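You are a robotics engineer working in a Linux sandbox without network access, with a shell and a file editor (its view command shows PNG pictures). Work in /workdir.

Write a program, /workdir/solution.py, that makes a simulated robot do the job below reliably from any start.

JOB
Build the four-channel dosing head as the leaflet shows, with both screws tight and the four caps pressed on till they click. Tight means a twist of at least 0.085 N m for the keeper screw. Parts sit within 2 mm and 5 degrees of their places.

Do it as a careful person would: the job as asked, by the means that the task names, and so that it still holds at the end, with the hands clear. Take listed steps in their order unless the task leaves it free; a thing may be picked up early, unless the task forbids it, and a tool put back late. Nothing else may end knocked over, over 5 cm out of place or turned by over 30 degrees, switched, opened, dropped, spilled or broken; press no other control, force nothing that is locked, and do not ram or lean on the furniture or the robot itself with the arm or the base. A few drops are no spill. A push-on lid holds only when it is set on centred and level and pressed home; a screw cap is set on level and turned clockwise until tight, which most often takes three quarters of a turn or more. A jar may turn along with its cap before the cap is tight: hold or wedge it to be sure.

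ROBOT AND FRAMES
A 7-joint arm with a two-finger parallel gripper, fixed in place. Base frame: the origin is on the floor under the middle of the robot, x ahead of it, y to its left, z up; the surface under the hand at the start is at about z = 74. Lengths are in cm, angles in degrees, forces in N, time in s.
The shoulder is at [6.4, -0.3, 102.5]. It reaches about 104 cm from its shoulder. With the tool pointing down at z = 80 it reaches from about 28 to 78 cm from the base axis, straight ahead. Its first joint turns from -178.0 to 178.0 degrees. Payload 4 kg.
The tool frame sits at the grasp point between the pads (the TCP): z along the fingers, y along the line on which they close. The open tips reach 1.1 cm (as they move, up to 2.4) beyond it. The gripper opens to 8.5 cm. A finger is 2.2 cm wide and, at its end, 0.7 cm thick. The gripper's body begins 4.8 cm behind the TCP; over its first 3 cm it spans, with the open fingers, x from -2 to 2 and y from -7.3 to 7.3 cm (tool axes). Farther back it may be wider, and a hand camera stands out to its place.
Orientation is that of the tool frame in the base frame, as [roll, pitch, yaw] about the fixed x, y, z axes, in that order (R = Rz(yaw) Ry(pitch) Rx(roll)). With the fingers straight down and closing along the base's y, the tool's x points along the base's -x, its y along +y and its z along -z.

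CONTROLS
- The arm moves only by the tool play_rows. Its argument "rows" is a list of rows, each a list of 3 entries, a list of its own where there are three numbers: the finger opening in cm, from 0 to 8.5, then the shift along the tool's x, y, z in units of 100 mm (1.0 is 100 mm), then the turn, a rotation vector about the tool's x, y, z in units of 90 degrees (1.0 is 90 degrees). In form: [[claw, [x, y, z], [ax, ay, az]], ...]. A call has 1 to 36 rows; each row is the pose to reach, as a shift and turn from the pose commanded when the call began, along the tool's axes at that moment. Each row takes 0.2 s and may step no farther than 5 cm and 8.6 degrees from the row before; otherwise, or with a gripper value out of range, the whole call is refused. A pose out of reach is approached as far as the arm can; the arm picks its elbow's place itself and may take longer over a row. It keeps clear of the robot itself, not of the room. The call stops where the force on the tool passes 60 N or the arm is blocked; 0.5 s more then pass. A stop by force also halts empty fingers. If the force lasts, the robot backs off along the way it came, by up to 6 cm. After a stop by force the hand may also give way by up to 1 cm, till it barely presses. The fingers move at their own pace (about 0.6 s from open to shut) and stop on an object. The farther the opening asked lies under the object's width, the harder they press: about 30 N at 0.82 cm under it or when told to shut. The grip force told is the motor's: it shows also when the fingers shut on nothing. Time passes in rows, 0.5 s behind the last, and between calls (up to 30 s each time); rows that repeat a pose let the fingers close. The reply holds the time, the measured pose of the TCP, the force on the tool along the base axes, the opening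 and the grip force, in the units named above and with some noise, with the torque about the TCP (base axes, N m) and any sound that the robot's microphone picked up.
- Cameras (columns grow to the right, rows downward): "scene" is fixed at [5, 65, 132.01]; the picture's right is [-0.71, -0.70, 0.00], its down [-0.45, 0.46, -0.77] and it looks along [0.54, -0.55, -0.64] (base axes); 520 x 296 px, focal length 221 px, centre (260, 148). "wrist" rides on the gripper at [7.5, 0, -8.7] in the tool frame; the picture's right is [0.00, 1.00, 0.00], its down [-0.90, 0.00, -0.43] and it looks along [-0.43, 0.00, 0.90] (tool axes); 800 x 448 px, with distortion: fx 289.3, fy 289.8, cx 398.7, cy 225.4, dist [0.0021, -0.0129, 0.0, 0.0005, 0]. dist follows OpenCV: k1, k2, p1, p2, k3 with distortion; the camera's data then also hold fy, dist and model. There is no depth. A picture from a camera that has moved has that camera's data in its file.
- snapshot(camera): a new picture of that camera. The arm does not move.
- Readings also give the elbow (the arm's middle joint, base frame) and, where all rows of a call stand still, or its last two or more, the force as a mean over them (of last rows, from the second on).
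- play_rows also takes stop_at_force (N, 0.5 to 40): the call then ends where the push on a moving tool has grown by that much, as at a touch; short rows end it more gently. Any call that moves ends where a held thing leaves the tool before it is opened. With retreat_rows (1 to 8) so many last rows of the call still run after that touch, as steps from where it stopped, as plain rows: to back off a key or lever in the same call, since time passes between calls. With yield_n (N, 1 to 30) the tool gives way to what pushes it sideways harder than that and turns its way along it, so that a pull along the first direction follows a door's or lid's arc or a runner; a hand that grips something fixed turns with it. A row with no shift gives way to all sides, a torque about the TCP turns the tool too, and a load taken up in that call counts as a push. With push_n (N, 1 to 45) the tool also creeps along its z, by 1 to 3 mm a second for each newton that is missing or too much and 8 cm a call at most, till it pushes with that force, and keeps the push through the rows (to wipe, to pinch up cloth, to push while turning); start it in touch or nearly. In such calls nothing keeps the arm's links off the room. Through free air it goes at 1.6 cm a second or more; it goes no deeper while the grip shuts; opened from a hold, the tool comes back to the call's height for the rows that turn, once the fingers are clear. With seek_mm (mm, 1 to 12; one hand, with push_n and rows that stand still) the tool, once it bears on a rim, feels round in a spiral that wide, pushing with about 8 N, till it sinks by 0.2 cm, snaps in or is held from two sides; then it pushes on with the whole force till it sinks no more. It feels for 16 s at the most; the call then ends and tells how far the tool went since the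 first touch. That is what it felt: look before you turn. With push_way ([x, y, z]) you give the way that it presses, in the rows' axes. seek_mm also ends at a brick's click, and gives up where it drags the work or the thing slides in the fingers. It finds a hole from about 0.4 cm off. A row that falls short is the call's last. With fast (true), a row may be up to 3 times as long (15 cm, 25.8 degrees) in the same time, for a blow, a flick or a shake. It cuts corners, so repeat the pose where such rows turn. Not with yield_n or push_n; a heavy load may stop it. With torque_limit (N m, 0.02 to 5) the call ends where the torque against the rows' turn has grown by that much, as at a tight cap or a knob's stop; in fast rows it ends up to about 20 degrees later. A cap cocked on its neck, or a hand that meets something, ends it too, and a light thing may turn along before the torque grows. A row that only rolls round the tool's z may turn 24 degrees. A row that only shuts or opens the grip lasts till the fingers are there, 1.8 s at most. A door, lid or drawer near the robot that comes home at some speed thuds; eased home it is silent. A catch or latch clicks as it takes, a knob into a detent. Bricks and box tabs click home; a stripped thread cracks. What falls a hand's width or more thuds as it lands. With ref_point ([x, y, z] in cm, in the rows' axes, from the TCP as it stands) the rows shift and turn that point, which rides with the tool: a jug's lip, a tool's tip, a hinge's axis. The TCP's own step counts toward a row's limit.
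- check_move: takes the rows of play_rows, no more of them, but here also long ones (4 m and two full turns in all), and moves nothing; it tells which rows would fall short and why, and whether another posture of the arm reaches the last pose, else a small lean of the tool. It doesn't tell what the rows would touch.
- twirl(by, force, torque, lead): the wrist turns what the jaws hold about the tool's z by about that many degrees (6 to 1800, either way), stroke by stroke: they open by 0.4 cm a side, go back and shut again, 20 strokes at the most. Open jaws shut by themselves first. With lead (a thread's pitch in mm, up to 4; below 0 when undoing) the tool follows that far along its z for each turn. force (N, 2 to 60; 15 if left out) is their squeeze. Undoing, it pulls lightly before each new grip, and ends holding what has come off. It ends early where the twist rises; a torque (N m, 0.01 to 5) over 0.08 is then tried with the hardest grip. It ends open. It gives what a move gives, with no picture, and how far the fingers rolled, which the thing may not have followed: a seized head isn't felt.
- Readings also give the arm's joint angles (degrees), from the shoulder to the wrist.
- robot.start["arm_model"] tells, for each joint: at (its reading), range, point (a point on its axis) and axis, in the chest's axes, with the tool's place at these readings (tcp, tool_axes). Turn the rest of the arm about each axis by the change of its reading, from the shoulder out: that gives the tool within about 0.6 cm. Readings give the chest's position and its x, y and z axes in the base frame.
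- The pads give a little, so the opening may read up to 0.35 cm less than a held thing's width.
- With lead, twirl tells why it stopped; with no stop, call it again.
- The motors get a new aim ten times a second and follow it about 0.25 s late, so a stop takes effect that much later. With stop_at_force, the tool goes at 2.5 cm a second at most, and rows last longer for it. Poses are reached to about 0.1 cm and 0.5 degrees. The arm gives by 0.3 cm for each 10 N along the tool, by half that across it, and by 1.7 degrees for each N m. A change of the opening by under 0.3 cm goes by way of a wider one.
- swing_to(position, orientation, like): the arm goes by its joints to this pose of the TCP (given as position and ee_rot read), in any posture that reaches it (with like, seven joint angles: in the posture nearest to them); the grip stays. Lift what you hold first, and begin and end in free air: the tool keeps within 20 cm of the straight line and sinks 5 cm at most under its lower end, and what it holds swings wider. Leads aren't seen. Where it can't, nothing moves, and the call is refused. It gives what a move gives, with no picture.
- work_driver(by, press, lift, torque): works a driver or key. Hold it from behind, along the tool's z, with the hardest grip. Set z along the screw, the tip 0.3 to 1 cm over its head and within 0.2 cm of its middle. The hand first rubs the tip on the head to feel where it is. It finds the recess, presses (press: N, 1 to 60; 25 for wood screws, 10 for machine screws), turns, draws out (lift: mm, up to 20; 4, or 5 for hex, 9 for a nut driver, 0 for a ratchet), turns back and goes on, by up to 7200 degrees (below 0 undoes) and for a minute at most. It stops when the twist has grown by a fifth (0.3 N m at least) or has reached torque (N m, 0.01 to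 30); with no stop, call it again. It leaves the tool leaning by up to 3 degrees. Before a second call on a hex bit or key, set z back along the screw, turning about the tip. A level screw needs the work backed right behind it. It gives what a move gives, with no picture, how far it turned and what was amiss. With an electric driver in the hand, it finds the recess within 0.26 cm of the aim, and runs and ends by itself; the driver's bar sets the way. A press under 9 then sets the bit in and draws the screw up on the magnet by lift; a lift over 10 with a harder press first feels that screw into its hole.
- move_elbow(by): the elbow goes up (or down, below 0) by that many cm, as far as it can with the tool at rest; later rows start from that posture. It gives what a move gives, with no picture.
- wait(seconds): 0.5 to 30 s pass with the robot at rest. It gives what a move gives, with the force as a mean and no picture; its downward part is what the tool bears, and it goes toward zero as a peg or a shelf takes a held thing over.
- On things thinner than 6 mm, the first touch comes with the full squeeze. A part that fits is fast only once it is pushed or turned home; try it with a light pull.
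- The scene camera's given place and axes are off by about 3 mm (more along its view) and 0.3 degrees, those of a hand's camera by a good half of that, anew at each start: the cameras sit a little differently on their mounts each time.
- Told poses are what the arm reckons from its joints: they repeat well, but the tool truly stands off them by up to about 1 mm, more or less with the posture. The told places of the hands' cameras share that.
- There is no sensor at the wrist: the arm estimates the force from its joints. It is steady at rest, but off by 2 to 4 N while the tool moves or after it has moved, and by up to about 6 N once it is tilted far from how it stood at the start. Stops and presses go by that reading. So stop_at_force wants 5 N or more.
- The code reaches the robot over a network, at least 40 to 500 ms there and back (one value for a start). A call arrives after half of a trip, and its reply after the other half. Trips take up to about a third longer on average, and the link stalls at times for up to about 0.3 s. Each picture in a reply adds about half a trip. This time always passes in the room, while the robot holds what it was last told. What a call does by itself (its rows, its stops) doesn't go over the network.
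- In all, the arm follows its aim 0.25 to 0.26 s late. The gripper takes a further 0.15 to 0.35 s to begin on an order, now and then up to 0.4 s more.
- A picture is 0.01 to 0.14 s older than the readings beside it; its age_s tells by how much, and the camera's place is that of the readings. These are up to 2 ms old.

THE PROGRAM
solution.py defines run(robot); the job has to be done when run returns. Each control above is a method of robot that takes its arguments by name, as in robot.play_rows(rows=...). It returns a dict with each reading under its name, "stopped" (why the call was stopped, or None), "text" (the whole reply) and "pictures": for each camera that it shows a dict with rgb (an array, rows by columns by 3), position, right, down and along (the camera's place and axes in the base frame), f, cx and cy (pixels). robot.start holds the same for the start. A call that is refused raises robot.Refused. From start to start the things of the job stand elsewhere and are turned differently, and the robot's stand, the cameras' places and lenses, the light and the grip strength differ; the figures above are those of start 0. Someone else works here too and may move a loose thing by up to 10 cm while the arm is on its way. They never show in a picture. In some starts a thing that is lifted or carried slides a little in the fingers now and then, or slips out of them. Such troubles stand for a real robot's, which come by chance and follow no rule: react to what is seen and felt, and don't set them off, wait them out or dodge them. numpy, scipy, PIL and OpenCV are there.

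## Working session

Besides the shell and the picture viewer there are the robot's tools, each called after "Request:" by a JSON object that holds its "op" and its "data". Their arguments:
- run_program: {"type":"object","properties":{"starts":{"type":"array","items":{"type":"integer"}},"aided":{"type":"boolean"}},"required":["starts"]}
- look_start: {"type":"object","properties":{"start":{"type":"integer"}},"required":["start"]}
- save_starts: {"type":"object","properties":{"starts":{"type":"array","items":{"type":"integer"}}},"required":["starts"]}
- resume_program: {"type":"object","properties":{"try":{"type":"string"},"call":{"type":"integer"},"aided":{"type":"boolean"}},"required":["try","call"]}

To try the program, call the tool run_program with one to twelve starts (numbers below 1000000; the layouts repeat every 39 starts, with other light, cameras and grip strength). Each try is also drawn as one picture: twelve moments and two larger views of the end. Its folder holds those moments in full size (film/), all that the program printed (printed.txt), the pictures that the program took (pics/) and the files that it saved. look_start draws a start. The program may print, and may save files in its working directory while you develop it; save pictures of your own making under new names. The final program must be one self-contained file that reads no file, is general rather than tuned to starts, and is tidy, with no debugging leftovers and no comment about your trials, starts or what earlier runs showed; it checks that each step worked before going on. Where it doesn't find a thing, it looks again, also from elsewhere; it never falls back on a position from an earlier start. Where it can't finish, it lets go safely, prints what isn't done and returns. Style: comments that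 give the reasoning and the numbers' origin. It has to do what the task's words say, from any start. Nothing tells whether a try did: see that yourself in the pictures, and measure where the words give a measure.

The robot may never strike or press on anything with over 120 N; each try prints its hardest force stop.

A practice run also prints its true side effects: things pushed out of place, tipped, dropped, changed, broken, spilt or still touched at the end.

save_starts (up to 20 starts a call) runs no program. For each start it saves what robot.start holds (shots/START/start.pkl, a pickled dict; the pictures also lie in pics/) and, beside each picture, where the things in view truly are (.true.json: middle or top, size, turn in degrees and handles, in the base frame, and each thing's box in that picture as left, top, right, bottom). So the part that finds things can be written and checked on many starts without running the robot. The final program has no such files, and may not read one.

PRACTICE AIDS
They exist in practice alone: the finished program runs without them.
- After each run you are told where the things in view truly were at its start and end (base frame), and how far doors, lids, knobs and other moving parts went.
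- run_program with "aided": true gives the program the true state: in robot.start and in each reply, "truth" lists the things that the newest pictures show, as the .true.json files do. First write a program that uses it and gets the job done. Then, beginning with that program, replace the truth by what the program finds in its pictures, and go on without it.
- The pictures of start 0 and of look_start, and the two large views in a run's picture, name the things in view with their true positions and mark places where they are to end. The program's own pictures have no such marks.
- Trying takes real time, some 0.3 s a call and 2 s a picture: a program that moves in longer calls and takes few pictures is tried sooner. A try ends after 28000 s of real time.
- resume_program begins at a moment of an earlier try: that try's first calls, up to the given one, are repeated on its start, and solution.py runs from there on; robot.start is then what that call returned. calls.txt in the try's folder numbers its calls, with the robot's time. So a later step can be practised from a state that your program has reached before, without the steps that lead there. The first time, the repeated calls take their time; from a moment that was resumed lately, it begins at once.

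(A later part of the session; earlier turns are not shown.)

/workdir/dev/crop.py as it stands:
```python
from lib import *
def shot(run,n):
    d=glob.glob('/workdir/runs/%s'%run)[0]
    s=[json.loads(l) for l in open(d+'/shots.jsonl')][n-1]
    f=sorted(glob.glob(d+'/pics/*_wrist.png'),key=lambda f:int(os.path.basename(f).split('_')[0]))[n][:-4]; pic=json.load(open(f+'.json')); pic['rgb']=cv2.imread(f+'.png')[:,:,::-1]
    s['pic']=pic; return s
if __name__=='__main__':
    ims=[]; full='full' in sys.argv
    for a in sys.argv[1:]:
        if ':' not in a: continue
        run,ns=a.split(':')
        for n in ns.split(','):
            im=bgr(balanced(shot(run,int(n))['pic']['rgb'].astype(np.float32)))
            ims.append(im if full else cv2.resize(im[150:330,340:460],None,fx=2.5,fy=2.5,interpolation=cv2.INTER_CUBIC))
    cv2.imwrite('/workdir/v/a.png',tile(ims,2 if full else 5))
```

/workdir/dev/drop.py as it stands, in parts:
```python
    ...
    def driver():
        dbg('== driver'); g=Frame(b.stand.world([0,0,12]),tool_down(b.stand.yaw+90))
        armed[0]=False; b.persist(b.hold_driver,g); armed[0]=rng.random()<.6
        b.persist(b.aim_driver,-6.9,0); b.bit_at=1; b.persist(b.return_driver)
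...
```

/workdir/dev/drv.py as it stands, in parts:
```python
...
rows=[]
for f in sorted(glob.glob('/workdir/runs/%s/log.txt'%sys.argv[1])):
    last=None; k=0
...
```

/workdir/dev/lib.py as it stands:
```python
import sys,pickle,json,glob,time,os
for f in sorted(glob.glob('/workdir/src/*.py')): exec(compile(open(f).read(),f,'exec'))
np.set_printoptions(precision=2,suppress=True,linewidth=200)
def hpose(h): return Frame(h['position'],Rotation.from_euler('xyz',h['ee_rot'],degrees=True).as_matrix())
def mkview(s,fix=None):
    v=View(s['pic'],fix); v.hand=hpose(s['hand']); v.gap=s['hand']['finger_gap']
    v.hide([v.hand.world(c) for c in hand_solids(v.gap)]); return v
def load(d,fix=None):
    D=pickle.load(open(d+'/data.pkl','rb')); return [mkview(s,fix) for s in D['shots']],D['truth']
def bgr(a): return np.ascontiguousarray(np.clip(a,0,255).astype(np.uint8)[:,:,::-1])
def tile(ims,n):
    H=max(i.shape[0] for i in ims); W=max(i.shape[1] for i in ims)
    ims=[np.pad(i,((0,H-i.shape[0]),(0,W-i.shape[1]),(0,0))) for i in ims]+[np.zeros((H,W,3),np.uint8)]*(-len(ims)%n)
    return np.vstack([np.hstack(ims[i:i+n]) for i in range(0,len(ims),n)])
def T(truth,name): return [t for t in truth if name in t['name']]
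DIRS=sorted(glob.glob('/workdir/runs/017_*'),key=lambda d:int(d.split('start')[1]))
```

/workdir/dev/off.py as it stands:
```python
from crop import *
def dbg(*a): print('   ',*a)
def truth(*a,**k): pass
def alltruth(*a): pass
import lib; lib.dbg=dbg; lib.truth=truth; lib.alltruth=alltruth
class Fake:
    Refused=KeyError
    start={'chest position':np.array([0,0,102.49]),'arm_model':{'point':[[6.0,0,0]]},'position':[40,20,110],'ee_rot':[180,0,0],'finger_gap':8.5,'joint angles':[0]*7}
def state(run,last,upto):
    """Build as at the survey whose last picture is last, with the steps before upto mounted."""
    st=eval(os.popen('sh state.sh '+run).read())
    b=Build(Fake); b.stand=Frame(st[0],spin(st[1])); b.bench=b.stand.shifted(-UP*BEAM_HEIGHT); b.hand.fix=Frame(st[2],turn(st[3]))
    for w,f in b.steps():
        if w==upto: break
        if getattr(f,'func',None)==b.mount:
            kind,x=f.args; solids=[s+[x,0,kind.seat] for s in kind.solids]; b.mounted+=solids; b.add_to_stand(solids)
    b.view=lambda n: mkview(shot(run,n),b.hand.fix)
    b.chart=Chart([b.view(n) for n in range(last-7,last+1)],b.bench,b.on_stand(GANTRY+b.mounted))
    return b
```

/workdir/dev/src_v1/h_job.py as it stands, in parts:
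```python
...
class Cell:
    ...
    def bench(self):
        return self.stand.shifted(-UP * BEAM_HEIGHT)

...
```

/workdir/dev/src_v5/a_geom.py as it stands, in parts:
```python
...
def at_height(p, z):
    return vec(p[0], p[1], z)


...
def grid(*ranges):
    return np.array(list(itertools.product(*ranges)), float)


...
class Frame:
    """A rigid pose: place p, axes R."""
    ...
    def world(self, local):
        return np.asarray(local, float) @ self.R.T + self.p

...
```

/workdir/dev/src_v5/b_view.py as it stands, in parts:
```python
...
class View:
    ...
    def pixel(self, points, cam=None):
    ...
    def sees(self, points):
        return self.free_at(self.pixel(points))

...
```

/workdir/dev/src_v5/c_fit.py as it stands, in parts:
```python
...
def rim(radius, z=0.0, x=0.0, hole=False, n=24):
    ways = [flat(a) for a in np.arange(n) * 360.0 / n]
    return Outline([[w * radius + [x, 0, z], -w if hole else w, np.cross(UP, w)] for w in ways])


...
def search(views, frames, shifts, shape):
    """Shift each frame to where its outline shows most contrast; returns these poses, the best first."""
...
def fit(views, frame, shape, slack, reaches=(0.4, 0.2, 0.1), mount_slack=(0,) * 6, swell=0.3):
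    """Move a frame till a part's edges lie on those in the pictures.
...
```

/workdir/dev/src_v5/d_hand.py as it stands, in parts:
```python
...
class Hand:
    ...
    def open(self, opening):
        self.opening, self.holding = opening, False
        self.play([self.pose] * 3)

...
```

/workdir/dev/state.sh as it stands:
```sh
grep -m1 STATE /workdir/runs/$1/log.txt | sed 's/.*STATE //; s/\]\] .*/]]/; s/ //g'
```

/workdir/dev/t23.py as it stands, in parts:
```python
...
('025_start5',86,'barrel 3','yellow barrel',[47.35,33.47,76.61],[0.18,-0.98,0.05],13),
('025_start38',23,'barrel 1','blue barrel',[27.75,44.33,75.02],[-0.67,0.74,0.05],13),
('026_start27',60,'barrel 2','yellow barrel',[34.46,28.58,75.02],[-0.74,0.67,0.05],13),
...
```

View /workdir/v/a.png

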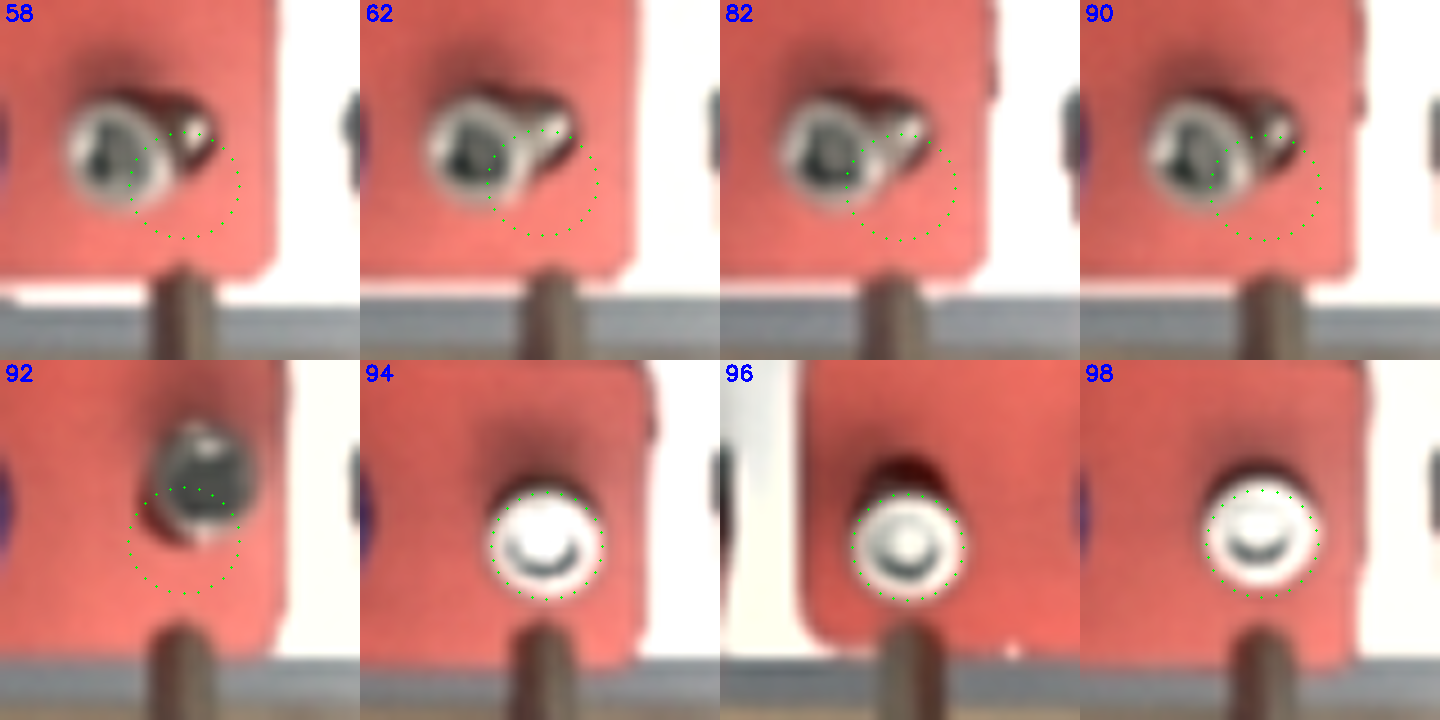

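```bash
cd /workdir && python - <<'E'
import glob,re
out=[]
for f in sorted(glob.glob('runs/02[0-8]_*/log.txt')):
    cur=None
    for l in open(f):
        if '== mount screw' in l: cur=[f[5:8]+'/'+f.split('start')[1].split('/')[0]]; out.append(cur)
        elif '==' in l: cur=None
        elif cur is not None:
            m=re.search(r'p\d+ +(down|seek|pressed|gripped) (\S+) (\S+)?',l+' ')
            if m and m.group(1)=='gripped': cur.append('G'+re.findall(r'-?\d+\.\d*',l.split('[')[1])[0])
            elif m: cur.append(m.group(1)[0]+m.group(2)+('T' if m.group(3)=='True' else ''))
import numpy as np
simple=[o for o in out if len(o)==4]
print(len(out),len(simple)); print(np.sort([float(o[2][1:].rstrip('T')) for o in simple]).tolist())
print(np.sort([float(o[3][1:]) for o in simple]).tolist())
for o in out:
    if len(o)!=4 or float(o[2][1:].rstrip('T'))>0.1: print(' '.join(o)[:200])
E
```

```text
92 77
[-0.08, -0.08, -0.07, -0.05, -0.03, -0.02, -0.02, -0.02, -0.02, -0.01, -0.01, -0.01, 0.0, -0.0, -0.0, 0.01, 0.01, 0.01, 0.01, 0.01, 0.01, 0.02, 0.02, 0.02, 0.03, 0.03, 0.03, 0.03, 0.03, 0.03, 0.03, 0.03, 0.04, 0.04, 0.04, 0.04, 0.04, 0.04, 0.04, 0.04, 0.04, 0.04, 0.04, 0.05, 0.05, 0.05, 0.05, 0.05, 0.05, 0.06, 0.06, 0.06, 0.06, 0.06, 0.06, 0.06, 0.06, 0.06, 0.06, 0.07, 0.07, 0.07, 0.07, 0.07, 0.07, 0.07, 0.08, 0.08, 0.08, 0.09, 0.1, 0.11, 0.11, 0.12, 0.14, 0.18, 0.2]
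[-0.01, 0.0, 0.0, 0.0, -0.0, -0.0, -0.0, -0.0, -0.0, 0.0, 0.0, 0.0, -0.0, -0.0, -0.0, -0.0, 0.01, 0.01, 0.01, 0.01, 0.01, 0.01, 0.01, 0.01, 0.01, 0.01, 0.01, 0.01, 0.01, 0.01, 0.01, 0.01, 0.01, 0.01, 0.01, 0.01, 0.01, 0.01, 0.01, 0.01, 0.01, 0.01, 0.01, 0.02, 0.02, 0.02, 0.02, 0.02, 0.02, 0.02, 0.02, 0.02, 0.02, 0.02, 0.02, 0.02, 0.02, 0.02, 0.02, 0.02, 0.02, 0.02, 0.02, 0.02, 0.03, 0.03, 0.03, 0.03, 0.03, 0.03, 0.03, 0.03, 0.03, 0.03, 0.04, 0.04, 0.07]
023/15 G0.01 d0.95T d0.05 p0.01
023/18 G0.03 d0.18T p0.01
023/7 G-0.06 d1.0T d0.01 p0.05
024/24 G0.01
024/27 G0.18
024/30 G0.03 G-0.03 d-0.01T p0.02
025/35 G-0.04 G0.06 d0.91T d0.03 p-0.0
025/35 G0.21 d0.97T d0.18T p0.0
025/36 G0.14 d0.12T p0.02
025/37 G0.05 G-0.01 d0.01T p-0.0
025/38 G-0.01 G0.01 d0.03T p0.02
025/5 G0.24 G-0.03 d0.09T p-0.01
026/27 G0.19 G-0.06 d-0.22 G-0.01 d2.79T d-0.2 G-0.02 d0.0T p0.01
026/9 G-0.04 G0.02 d0.06T p0.01
027/104 G-0. d0.8T d-0.21 p0.02
027/104 G0. d0.9T d-0.19 p0.02
027/109 G0.03 d1.06T d-0.2 p0.08
028/101 G-0. d0.14T p0.03
028/114 G0.16 d0.2T p0.07
028/115 G0.01 d0.11T p0.03
028/115 G0.05 d0.11T p0.04
```

```bash
cd /workdir && for s in 101 111 112 113 115 116 117 118; do echo "$s: $(grep -E ' drive -?6|head [01]|REGRIP|holster' runs/028_start$s/log.txt | sed -E -e 's/.*p[0-9]+ +head.*/|/' -e 's/.*REGRIP.*/RG/' -e 's/.*holster ([0-9.]+).*/H\1/' -e 's/.*drive -?6.9 (the bit has found no recess)/N/' -e 's/.*drive -?6.9 TIGHT/T/' -e 's/.*drive -?6.9 None/ok/' -e 's/.*drive -?6.9 [a-z][a-z :,]*/X /' | awk '{ if (NF>2) printf "%s%d%s ", $1,$2,($2!=0 && $3==p?"(off)":""); else printf "%s ",$1; if (NF>2) p=$3}')"; done; grep -h holster runs/028_*/log.txt | cut -c16-60 | tr '\n' ';'; grep -h -A2 holster runs/028_*/log.txt | grep down | cut -c16-40 | tr '\n' ';'
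```

```text
101: RG H1.0 | ok71 ok211 ok216 | N0 | ok604 ok908 T242 ok-198 RG H1.0 | ok211 ok439 T12 | N0 | T59 | N0 | N0 | T0 H1.0 
111: | N71 | ok427 | ok594 ok161 | ok626(off) | ok604 T239 ok-199 | ok291 T539 | T58 | T5 H1.0 
112: | ok498 | N0 | N0 | ok504 N0 | X569(off) | ok643 T87 ok-199 | N0 | ok261 ok241 T317 | ok211 T5 | N0 | T5 H1.0 
113: | ok498 | N0 | ok596 ok271 T686 ok-198 | ok351 ok634 T87 | T20 | T5 H1.0 
115: | ok230 ok269 | N0 | ok251 ok322 ok271 ok291 ok644(off) RG H1.0 RG H0.71 | T52 ok-199 | ok381 | ok241 N0 RG H0.96 | T231 | T5 | T5(off) H1.0 
116: | ok261 ok237 | N0 | ok484 ok361 ok352 T197 ok-199 | ok494 T153 | T5 | T5(off) H1.0 
117: | ok498 | N0 | ok644 ok322 ok382 T124 ok-199 | N0 | N0 | N0 | N0 | N0 | N0 | N0 | N79 | N0 | N0 | T74 | N0 | N0 | T19 | T5 H1.0 
118: | N0 | ok499 RG H1.0 | ok564 ok723 T616 ok-199 | ok594 T475 | N0 | T5 | T5(off) H1.0 
holster 1.0 [ 0.1   0.13 -7.7 ];holster 1.0 [ 0.01  0.01 -7.7 ];holster 1.0 [ 0.06 -0.1  -7.7 ];holster 1.0 [ 0.23  0.04 -7.7 ];holster 1.0 [ 0.19  0.02 -7.72];holster 1.0 [ 0.12  0.11 -7.72];holster 1.0 [ 0.16  0.14 -7.7 ];holster 1.0 [ 0.23 -0.11 -7.73];holster 0.71 [-0.06 -0.05 -7.73];holster 0.96 [ 0.09 -0.31 -7.73];holster 1.0 [ 0.08 -0.08 -7.73];holster 1.0 [ 0.15  0.16 -7.72];holster 1.0 [ 0.2   0.14 -7.74];holster 1.0 [ 0.15  0.14 -7.72];holster 1.0 [-0.17 -0.04 -7.72];down 2.93 True 0;down -0.08 True 0.27;down -0.16 False 0;down -0.13 False 0;down -0.18 False 0;down -0.19 False 0;down -0.15 False 0;down -0.16 False 0;down 3.38 True 0;down 3.39 True 0.27;down 2.96 True 0;down 3.51 True 0.27;down 2.71 True 0;down -0.28 False 0.27;down 2.75 True 0;down -0.25 False 0.27;down 2.77 True 0;down -0.2 False 0.27;down 2.73 True 0;down -0.26 False 0.27;down 2.77 True 0;down -0.23 False 0.27;down -0.2 False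 0;
```

```bash
cd /workdir/dev && cat > t34.py <<'E'
from off import *
import re
ims=[]
def shape(view, frame): return [(rim(0.35, hole=True), bright)]
for s in (111,112,113,114,116,117,115,118):
    run='028_start%d'%s; L=open('/workdir/runs/%s/log.txt'%run).read()
    b=state(run,13,'barrel 1')
    m=re.search(r'p(\d+) +holster \S+ \[(.*?)\]\n.*down (\S+)',L); n=int(m.group(1))
    a=re.search(r'== driver(.|\n)*?above \S+ \[(.*?)\]',L); home=np.array(a.group(2).split(),float)
    v=b.view(n); top=at_height(home,b.bench.p[2]+3.4)
    hole=search([v],[Frame(top)],grid(np.arange(-1.5,1.51,.1),np.arange(-1.5,1.51,.1),[0]),shape)[0]
    hole,ag=fit([v],hole,shape,(0.2,0.2,0,0,0,0),(0.15,0.1))
    far=[]
    for k in range(n-8,n):
        w=b.view(k)
        if w.sees(hole.p):
            h,g=fit([w],hole,shape,(0.2,0.2,0,0,0,0),(0.3,0.15,0.1))
            if g>.7: far.append((h.p-top)@v.hand.R)
    print(s,m.group(3),((hole.p-top)@v.hand.R)[:2],'far',np.array(far)[:,:2].round(2).tolist() if far else '')
    c=v.pixel(hole.p); c0=np.rint(c).astype(int)-20
    im=cv2.resize(bgr(v.rgb)[c0[1]:c0[1]+40,c0[0]:c0[0]+40],None,fx=9,fy=9,interpolation=cv2.INTER_CUBIC)
    for f,col in ((hole,(0,255,0)),(Frame(top),(0,0,255))):
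        for p in v.pixel(f.world(rim(0.35).points)): cv2.circle(im,tuple(np.rint((p-c0+.5)*9).astype(int)),1,col,-1)
    cv2.putText(im,str(s),(5,20),0,0.7,(255,0,0),2); ims.append(im)
cv2.imwrite('/workdir/v/a.png',tile(ims,4))
E
python t34.py; grep -h -B3 holster ../runs/028_start11[1-4]/log.txt | grep -E 'inspected' | cut -c16-90
```

```text
111 -0.18 [ 0.23 -0.03] far [[0.24, -0.12], [0.15, 0.05], [0.25, -0.01], [0.18, 0.04], [0.2, -0.11], [0.19, -0.01], [0.22, -0.04], [0.18, -0.01]]
112 -0.19 [0.19 0.02] far [[0.23, 0.02], [0.29, 0.08], [0.25, 0.04], [0.26, 0.03]]
113 -0.15 [ 0.16 -0.01] far [[0.2, 0.0], [0.19, -0.01], [0.19, 0.02], [0.19, -0.03], [0.18, -0.0]]
114 -0.16 [ 0.19 -0.04] far [[0.18, 0.02], [0.16, -0.03], [0.18, -0.03], [0.17, -0.03], [0.16, -0.03]]
116 2.77 [0.22 0.02] far [[0.3, -0.04], [0.29, -0.02], [0.29, -0.03], [0.33, -0.04], [0.28, 0.01], [0.3, 0.01], [0.27, -0.02], [0.24, 0.01]]
117 2.73 [0.23 0.02] far [[0.37, -0.04], [0.39, 0.04], [0.36, 0.02], [0.39, 0.01], [0.38, -0.04], [0.36, 0.01], [0.34, -0.02], [0.3, 0.03]]
115 3.38 [ 0.24 -0.1 ] far [[0.24, -0.11], [0.27, -0.05], [0.3, 0.03], [0.26, -0.09], [0.24, -0.07]]
118 2.77 [ 0.2  -0.05] far [[0.18, -0.06], [0.2, 0.0], [0.19, -0.02], [0.19, 0.1], [0.17, 0.1]]
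inspected 0.88 [-0.03  0.   -0.07] [-0.   0.1  0. ]
inspected 1.0 [-0.03  0.   -0.07] [-0.   0.1  0. ]
inspected 0.91 [ 0.   -0.04  0.  ] [0.  0.  0.2]
inspected 1.0 [ 0.   -0.04  0.  ] [0.  0.  0.2]
inspected 0.95 [ 0.01 -0.02 -0.03] [-0.1 -0.  -0.1]
inspected 1.0 [ 0.01 -0.02 -0.03] [-0.1 -0.  -0.1]
inspected 0.94 [0.   0.02 0.03] [-0.1  0.   0. ]
inspected 1.0 [0.   0.02 0.03] [-0.1  0.   0. ]
```

View /workdir/v/a.png

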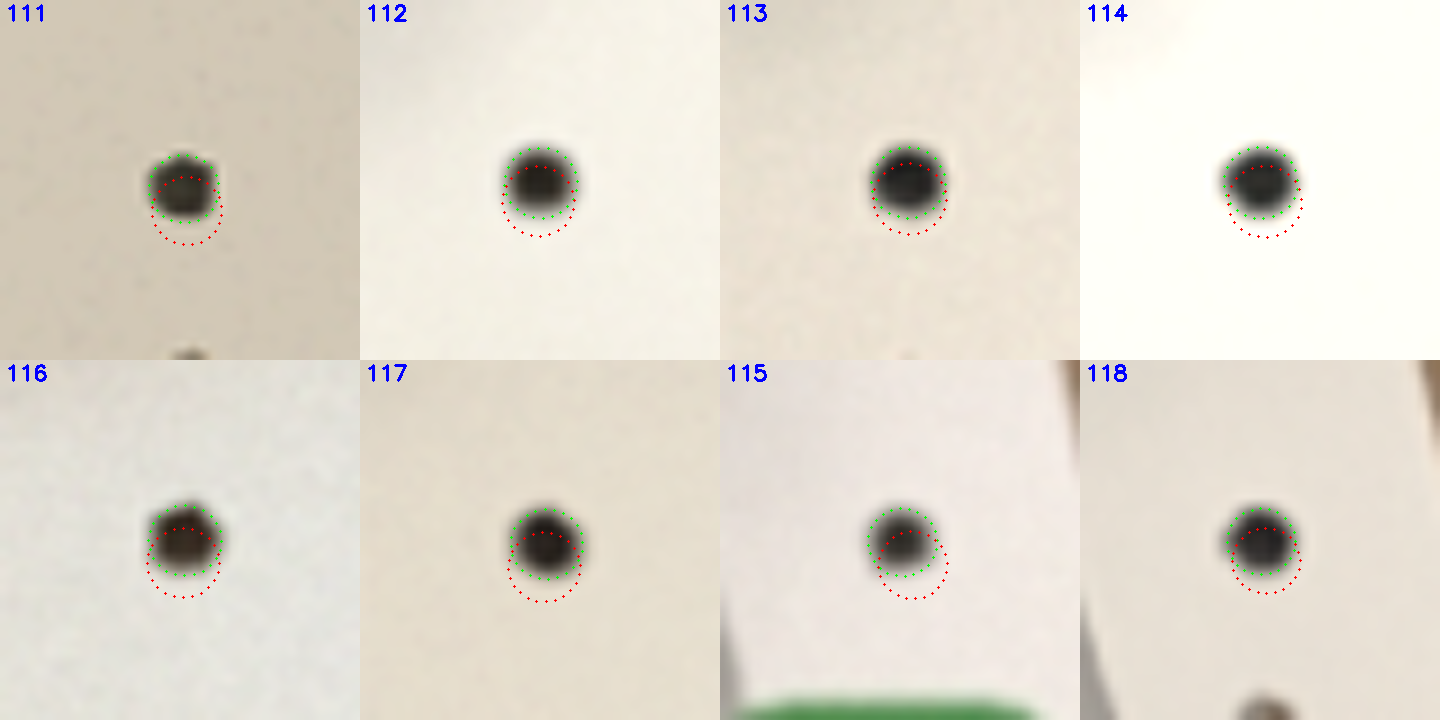

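```bash
cd /workdir; wc -l src/*.py; ls runs | tail -12; cat dev/mk.py
```

```text
   120 src/a_geom.py
   186 src/b_view.py
   198 src/c_fit.py
   208 src/d_hand.py
    43 src/e_stand.py
   153 src/f_chart.py
   269 src/g_parts.py
   177 src/h_cell.py
   194 src/i_handle.py
   383 src/j_stray.py
   323 src/k_build.py
  2254 total
027_start108
027_start109
028_start101
028_start110
028_start111
028_start112
028_start113
028_start114
028_start115
028_start116
028_start117
028_start118
import glob,sys,re
src=''.join(open(f).read() for f in sorted(glob.glob('/workdir/src/*.py')))
if 'final' in sys.argv:
    src=''.join(l for l in src.splitlines(True) if not l.rstrip().endswith('#dbg'))
else:
    src+='\n'+open('/workdir/dev/spy.py').read()+'\n'+'\n'.join(a for a in sys.argv[1:] if '=' in a)+'\n'
    for a in sys.argv[1:]:
        if a.endswith('.py'): src+=open('/workdir/dev/'+a).read()
compile(src,'s','exec'); open('/workdir/solution.py','w').write(src); print(len(src.splitlines()),'lines')
```

```bash
cd /workdir; cat src/k_build.py
```

```text
# ---------------------------------------------------------------- the build
TIGHT_SCREW = 1.5   # the top of a screw's head over the beam, when it bears on the level plate
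PITCH = 0.1         # how far a screw sinks in a turn
TWIST = 0.15        # N m, well over the 0.085 asked for
HOLSTER_HEIGHT = 3.4   # the top of the driver's holder over the bench
ANY_YAW = range(0, 360, 5)


class Build(Retriever):
    def __init__(self, robot):
        super().__init__(robot)
        self.bit_at = None   # the screw that the driver's tip is at
        self.heads = dict.fromkeys(SCREW_HOLES, SCREW.seat)

    def persist(self, step, *arguments):
        """Do a step; after a trouble get clear and do it again."""
        trouble = None
        for _ in range(9):
            try:
                if trouble:
                    self.get_clear(isinstance(trouble, Blocked))
                return step(*arguments)
            except Trouble as latest:
                trouble = latest
                print("Trying again:", trouble)
                dbg("TROUBLE", trouble, self.hand.pose.p, self.hand.reply["joint angles"])  #dbg
        raise Unfinished(str(trouble))

    def get_clear(self, untangle):
        hand, self.bit_at = self.hand, None
        self.astray = not hand.holding
        if self.stand is None:
            return
        ways = [UP * 3] + [-hand.pose.R[:, 2] * distance for distance in (3, 6, 9)]
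        hand.feel(self.way_out(hand.pose, self.probes(), ways)[0], 0.4, 15)
        if untangle:
            # A swing may sink by 5 cm, so it starts that much above the height of travel.
            hand.feel(UP * max(self.bench.p[2] + TRAVEL + 5 - hand.pose.world(self.probes())[:, 2].min(), 0.5), 0.5, 15)
            pose = hand.within_reach(hand.pose)
            if hand.reaches(pose):
                hand.straighten(pose)

    def seat(self, x, z, stand=None):
        return (stand or self.stand) @ Frame([x, 0, z])

    def aim_at(self, target, yaws):
        """The target, turned as the held part is best lowered to it."""
        yaw, cost = self.best_yaw(self.kind, self.held, target, yaws)
        dbg("yaw", yaw, round(cost, 2))  #dbg
        if cost == np.inf:
            self.lay_aside(standing=not self.kind.long)
            raise Trouble("the %s cannot be brought to its place in this grip" % self.kind.name)
        return target @ Frame([0, 0, 0], spin(yaw))

    def approach(self, place, height):
        """Bring the held part over a place on the stand; returns the place as it shows from there."""
        on_stand = self.stand.inverse() @ place
        for again in (False, True):
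            over = self.pose_for(self.stand @ on_stand).shifted(UP * height)
            if over.R[2, 0] < -0.3:
                self.travel(over)   # the camera is beside the beam, too low to measure it
                break
            # A slab would hide the beam: it is held to one side, with the camera over the beam's end.
            aside = 0 if self.kind.along == 2 else 2.5 * over.R[:, 1] + 1.5 * at_height(over.R[:, 0], 0)
            self.travel(over.shifted(aside))
            stand = self.stand_from_here()
            if stand:
                return stand @ on_stand
            if not again:
                self.relocate_stand()
        return self.stand @ on_stand

    def insert(self, kind, x, may_stay):
        """Fetch a part and let it go in its place."""
        if self.driver_home:   # it has been used to push the part free
            self.return_driver()
            self.astray = True
        self.destination, self.may_stay = self.seat(x, kind.seat), may_stay
        if not self.hand.holding:
            self.obtain(kind)
        if not self.hand.holding:
            return   # it has dropped into its place
        for again in (False, True):
            if again:
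                self.relocate_stand()
            place = self.aim_at(self.seat(x, kind.seat), ANY_YAW if kind.round else (0, 180))
            if self.lower(self.approach(place, kind.stroke + 2.0)):
                self.hand.open(self.hand.gap + 0.9)   # there is little room between the channels
                return
        self.lay_aside(standing=not kind.long)   # a new grip may do better
        raise Trouble("the %s would not go in" % kind.name)

    def press(self, x, height, gap, force):
        """Press on the stand's load with the fingertips; returns how far above a height over the beam they stop."""
        hand = self.hand
        hand.rise(4.0, 1.0)
        hand.opening = gap
        yaw = self.stand.yaw + 180 * (hand.pose.R[:, 0] @ self.stand.R[:, 0] < 0)
        self.travel(Frame(self.stand.world([x, 0, height + 1.9 + tip_reach(gap)]), tool_down(yaw)))
        hand.feel(-UP * 2.6, 0.08, force)
        proud = self.stand.local(hand.pose.world([0, 0, tip_reach(gap)]))[2] - height
        dbg("pressed", round(proud, 2), hand.reply["ft_force"], hand.clicked, "BIG" * int(abs(proud) > 0.2))  #dbg
        hand.rise(1.5, 0.5)
        return proud

    def mount(self, kind, x):
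        """Put a part in, press it home and check its height by that touch."""
        dbg("== mount", kind.name, x)  #dbg
        self.tried, self.pushed = [], []
        for may_stay in (True, False, False):
            self.persist(self.insert, kind, x, may_stay)
            # Heights repeat to 0.15 cm; a part that is caught, or a cap that has not clicked, stands 0.5 cm proud.
            proud = self.persist(self.press, x, kind.seat + kind.top, kind.touch_gap, kind.press)
            if proud > 0.3:
                proud = self.persist(self.press, x, kind.seat + kind.top, kind.touch_gap, 2 * kind.press)
            if abs(proud) <= 0.3:
                solids = [solid + [x, 0, kind.seat] for solid in kind.solids]
                self.mounted += solids
                self.add_to_stand(solids)
                for view in self.stock.views:
                    view.hide(self.on_stand(solids))
                truth(kind.name, self.seat(x, kind.seat), look=True)  #dbg
                return
            self.astray = True
        raise Unfinished("the %s does not sit right" % kind.name)

    def find_holster(self):
        """The driver's holder is light, and drawing the driver out may have shifted it: measure where its hole is."""
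        def shape(view, frame):
            return [(rim(0.35, hole=True), bright)]

        home, views, near = self.driver_home, [self.look_past_load()], np.arange(-1.5, 1.51, 0.1)
        hole = search(views, [Frame(at_height(home.p, self.bench.p[2] + HOLSTER_HEIGHT))], grid(near, near, [0]), shape)[0]
        hole, agree = fit(views, hole, shape, (0.2, 0.2, 0, 0, 0, 0), (0.15, 0.1))
        dbg("holster", round(agree, 2), hole.p - home.p)  #dbg
        if agree > GOOD_FIT:
            self.driver_home = Frame(at_height(hole.p, home.p[2]), home.R)

    def holster_driver(self, yaws):
        """Put the driver into its holder, turned from how it stood there by one of these yaws; returns its frame."""
        place = self.aim_at(self.driver_home, yaws)
        self.inspect_driver(self.pose_for(place))
        self.sure = False   # feeling round for the hole would drag the holder along
        for _ in range(2):
            self.travel(self.pose_for(place).shifted(UP * (DRIVER.stroke + 5.0)))
            self.find_holster()
            place = Frame(self.driver_home.p, place.R)
            if self.lower(place):
                self.release(self.hand.gap)
                return place
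        self.lay_aside(standing=False)   # a new grip may do better
        raise Trouble("the driver would not go into its holder")

    def hold_driver(self, goal):
        """Have the driver well in the hand, along the tool's axis; one that has fallen or slid gets there by its holder."""
        self.destination, self.may_stay = self.driver_home, False
        for _ in range(4):
            if not self.hand.holding:
                self.obtain(DRIVER)
            if self.held.R[2, 2] < -0.99:
                self.driver_home = self.driver_home or self.source
                tip_shows = self.inspect_driver(goal)
                # A slide comes to about 1 cm; the pads must still cover enough of the handle for another.
                if tip_reach(DRIVER.width) - self.held.p[2] > (1.5 if tip_shows else 2.0):
                    return
            if self.driver_home is None:
                raise Unfinished("the driver is not in its holder")
            dbg("REGRIP")  #dbg
            self.astray = not self.pick(DRIVER, self.holster_driver(ANY_YAW))
        raise Trouble("the driver does not stay in the fingers")

    def leave_screw(self):
        if self.bit_at is not None:
            self.bit_at = None
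            self.hand.rise(2.0, 0.5)

    def aim_driver(self, x, aside):
        """Bring the driver's tip just over a screw's head, as the camera shows it."""
        hand, R = self.hand, tool_down(self.stand.yaw + 90)
        self.hold_driver(Frame(self.stand.world([x, 0, 12]), R))
        hand.call("move_elbow", by=30)
        tip, head = self.held.world(DRIVER.tip), self.seat(x, self.heads[x])
        self.travel(Frame(head.p + UP * 2.7 - R @ tip, R))
        head, agree = fit([hand.look()], head, SCREW.shape, (0.3, 0.3, 0, 0, 0, 0), (0.35, 0.2, 0.12))
        dbg("head", round(agree, 2), self.stand.local(head.p), "tip", tip)  #dbg
        if agree < GOOD_FIT:
            self.relocate_stand()
            raise Trouble("a screw's head does not show")
        hand.land(Frame(head.p + UP * 0.65 - R @ (tip + [aside, 0, 0]), R), tip)

    def right_driver(self):
        """Stand the tool upright again, turning about the driver's tip: a hex bit binds when it leans."""
        pose, tip = self.hand.pose, self.held.world(DRIVER.tip)
        R = shortest_turn(pose.R[:, 2], -UP) @ pose.R
        upright = Frame(pose.world(tip) - R @ tip, R)
        self.hand.play(straight(pose, upright, 0.15) + [upright])

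    def drive(self, x, degrees):
        """Turn a screw by about so many degrees, or till it is tight. Returns how far it went."""
        hand, done = self.hand, 0
        asides = [0.0, 0.0, 0.12, -0.12]   # the tip is known least well along the pads
        while asides:
            if self.bit_at == x:
                self.right_driver()
            else:
                self.leave_screw()
                self.aim_driver(x, asides[0])
            self.bit_at = x
            # Press and lift are those for hex machine screws; undoing may take more twist than tightening did.
            stopped = hand.call("work_driver", by=degrees - done, press=10, lift=5, torque=TWIST if degrees > 0 else 3 * TWIST)
            turned = np.copysign(max(abs(hand.reply["turned"]), 0 if stopped else 60), degrees)
            # A tip that has run off the head turns freely beside it, 0.7 cm or more from its middle.
            tip = self.seat(x, self.heads[x]).local((hand.pose @ self.held).world(DRIVER.tip))
            on_head = norm(tip[:2]) < 0.55
            tight = on_head and "twist has grown" in (stopped or "")
            missed = not on_head or stopped and not tight
            self.heads[x] = TIGHT_SCREW if tight else max(self.heads[x] - PITCH * turned / 360, TIGHT_SCREW)
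            done += turned * on_head
            dbg("drive", x, "TIGHT" if tight else stopped, hand.reply["turned"], done, tip, yaw_and_lean(hand.pose.R)[1], np.round(hand.reply["joint angles"]))  #dbg
            truth("keeper", None, look=True)  #dbg
            if missed:
                asides.pop(0)
            if missed or tip[2] > 0.7:   # the lift leaves it 0.3 cm over the head at most, unless the driver has slid
                self.leave_screw()
            if tight or abs(done) > abs(degrees) - 90:
                return done
        raise Trouble("the driver does not take hold of the screw")

    def draw_down(self, x):
        """Turn a screw till it is tight; returns how far it went."""
        done = self.persist(self.drive, x, 3600)   # it has five or six turns to go
        if done > 3500:
            raise Unfinished("a screw turns without tightening")
        return done

    def return_driver(self):
        """Leave the driver in its holder as it stood; its handle looks the same turned by half a turn."""
        self.leave_screw()
        if not (self.hand.holding and self.held.R[2, 2] < -0.99):
            self.hold_driver(Frame(self.driver_home.p, tool_down(self.hand.bearing(self.driver_home.p))))
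        same_way = self.best_yaw(DRIVER, self.held, self.driver_home, (0,))[1] < np.inf
        self.holster_driver((0,) if same_way else (180,))
        truth("driver", self.driver_home, look=True)  #dbg
        self.driver_home = None

    def tighten(self):
        """Tighten both screws evenly, and check by their height that the twist came from their seating.

        The plate rocks on the outer flanges: a screw drawn down by itself lifts the far end eight times as much,
        and the other screw then locks there. So the first is eased again till the second is down too."""
        dbg("== driver")  #dbg
        first, second = SCREW_HOLES
        self.persist(self.drive, second, 500)   # its thread now holds the far end down
        self.draw_down(first)
        for _ in range(3):
            self.persist(self.drive, first, -200)
            self.draw_down(second)
            self.draw_down(first)
            # Go over both again till one no longer moves.
            for x in (second, first, second):
                if self.draw_down(x) < 45:
                    break
            self.persist(self.return_driver)
            proud = {x: self.persist(self.press, x, TIGHT_SCREW, 0.0, 6) for x in SCREW_HOLES}
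            first, second = sorted(proud, key=proud.get)
            if proud[second] < 0.15:
                return
            self.astray = True
        raise Unfinished("a screw will not go down")

    def steps(self):
        """The leaflet's steps in their order. Each stage begins with a survey that its parts are found in."""
        def stock():
            self.persist(self.take_stock)
            self.taken, self.astray = [], False

        def mounting(kind, x, what):
            return what, functools.partial(self.mount, kind, x)

        channels = list(zip(range(1, 5), CHANNELS, COLOURS))
        return ([(None, functools.partial(self.persist, self.calibrate)), (None, stock)]
                + [mounting(BARRELS[colour], x, "barrel %d" % n) for n, x, colour in channels]
                + [mounting(PLATE, 0, "keeper plate"), (None, stock)]
                + [mounting(SCREW, x, "screw %d" % n) for n, x in enumerate(SCREW_HOLES, 1)]
                + [("tightening", self.tighten), (None, stock)]
                + [mounting(PLUNGERS[colour], x, "plunger %d" % n) for n, x, colour in channels]
                + [mounting(BAR, 0, "drive bar"), (None, stock)]
                + [mounting(CAP, x, "cap %d" % n) for n, x, _ in channels])

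    def tidy_up(self):
        """Put down what is left in the hand after a stop, and bring the driver back if it is out."""
        if self.hand.holding and self.kind is not DRIVER:
            self.lay_aside(standing=not self.kind.long)
        if self.driver_home:
            self.return_driver()

    def withdraw(self):
        """Leave the hand empty and well above the bench."""
        hand = self.hand
        if hand.holding:
            self.lay_aside(standing=not self.kind.long)
        if self.stand:
            self.travel(hand.within_reach(Frame(at_height(hand.pose.p, self.bench.p[2] + 32), hand.pose.R)))


def run(robot):
    robot = Spy(robot)  #dbg
    build = Build(robot)
    steps = build.steps()
    try:
        while steps:
            steps[0][1]()
            steps.pop(0)
    except Unfinished as reason:
        print("Stopped because %s. Not done: %s." % (reason, ", ".join(what for what, _ in steps if what)))
        dbg("GAVE UP", reason)  #dbg
    for what, step in (("tidy up", build.tidy_up), ("withdraw the hand", build.withdraw)):
        try:
            build.persist(step)
        except Unfinished as reason:
            print("Could not %s, because %s." % (what, reason))
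```

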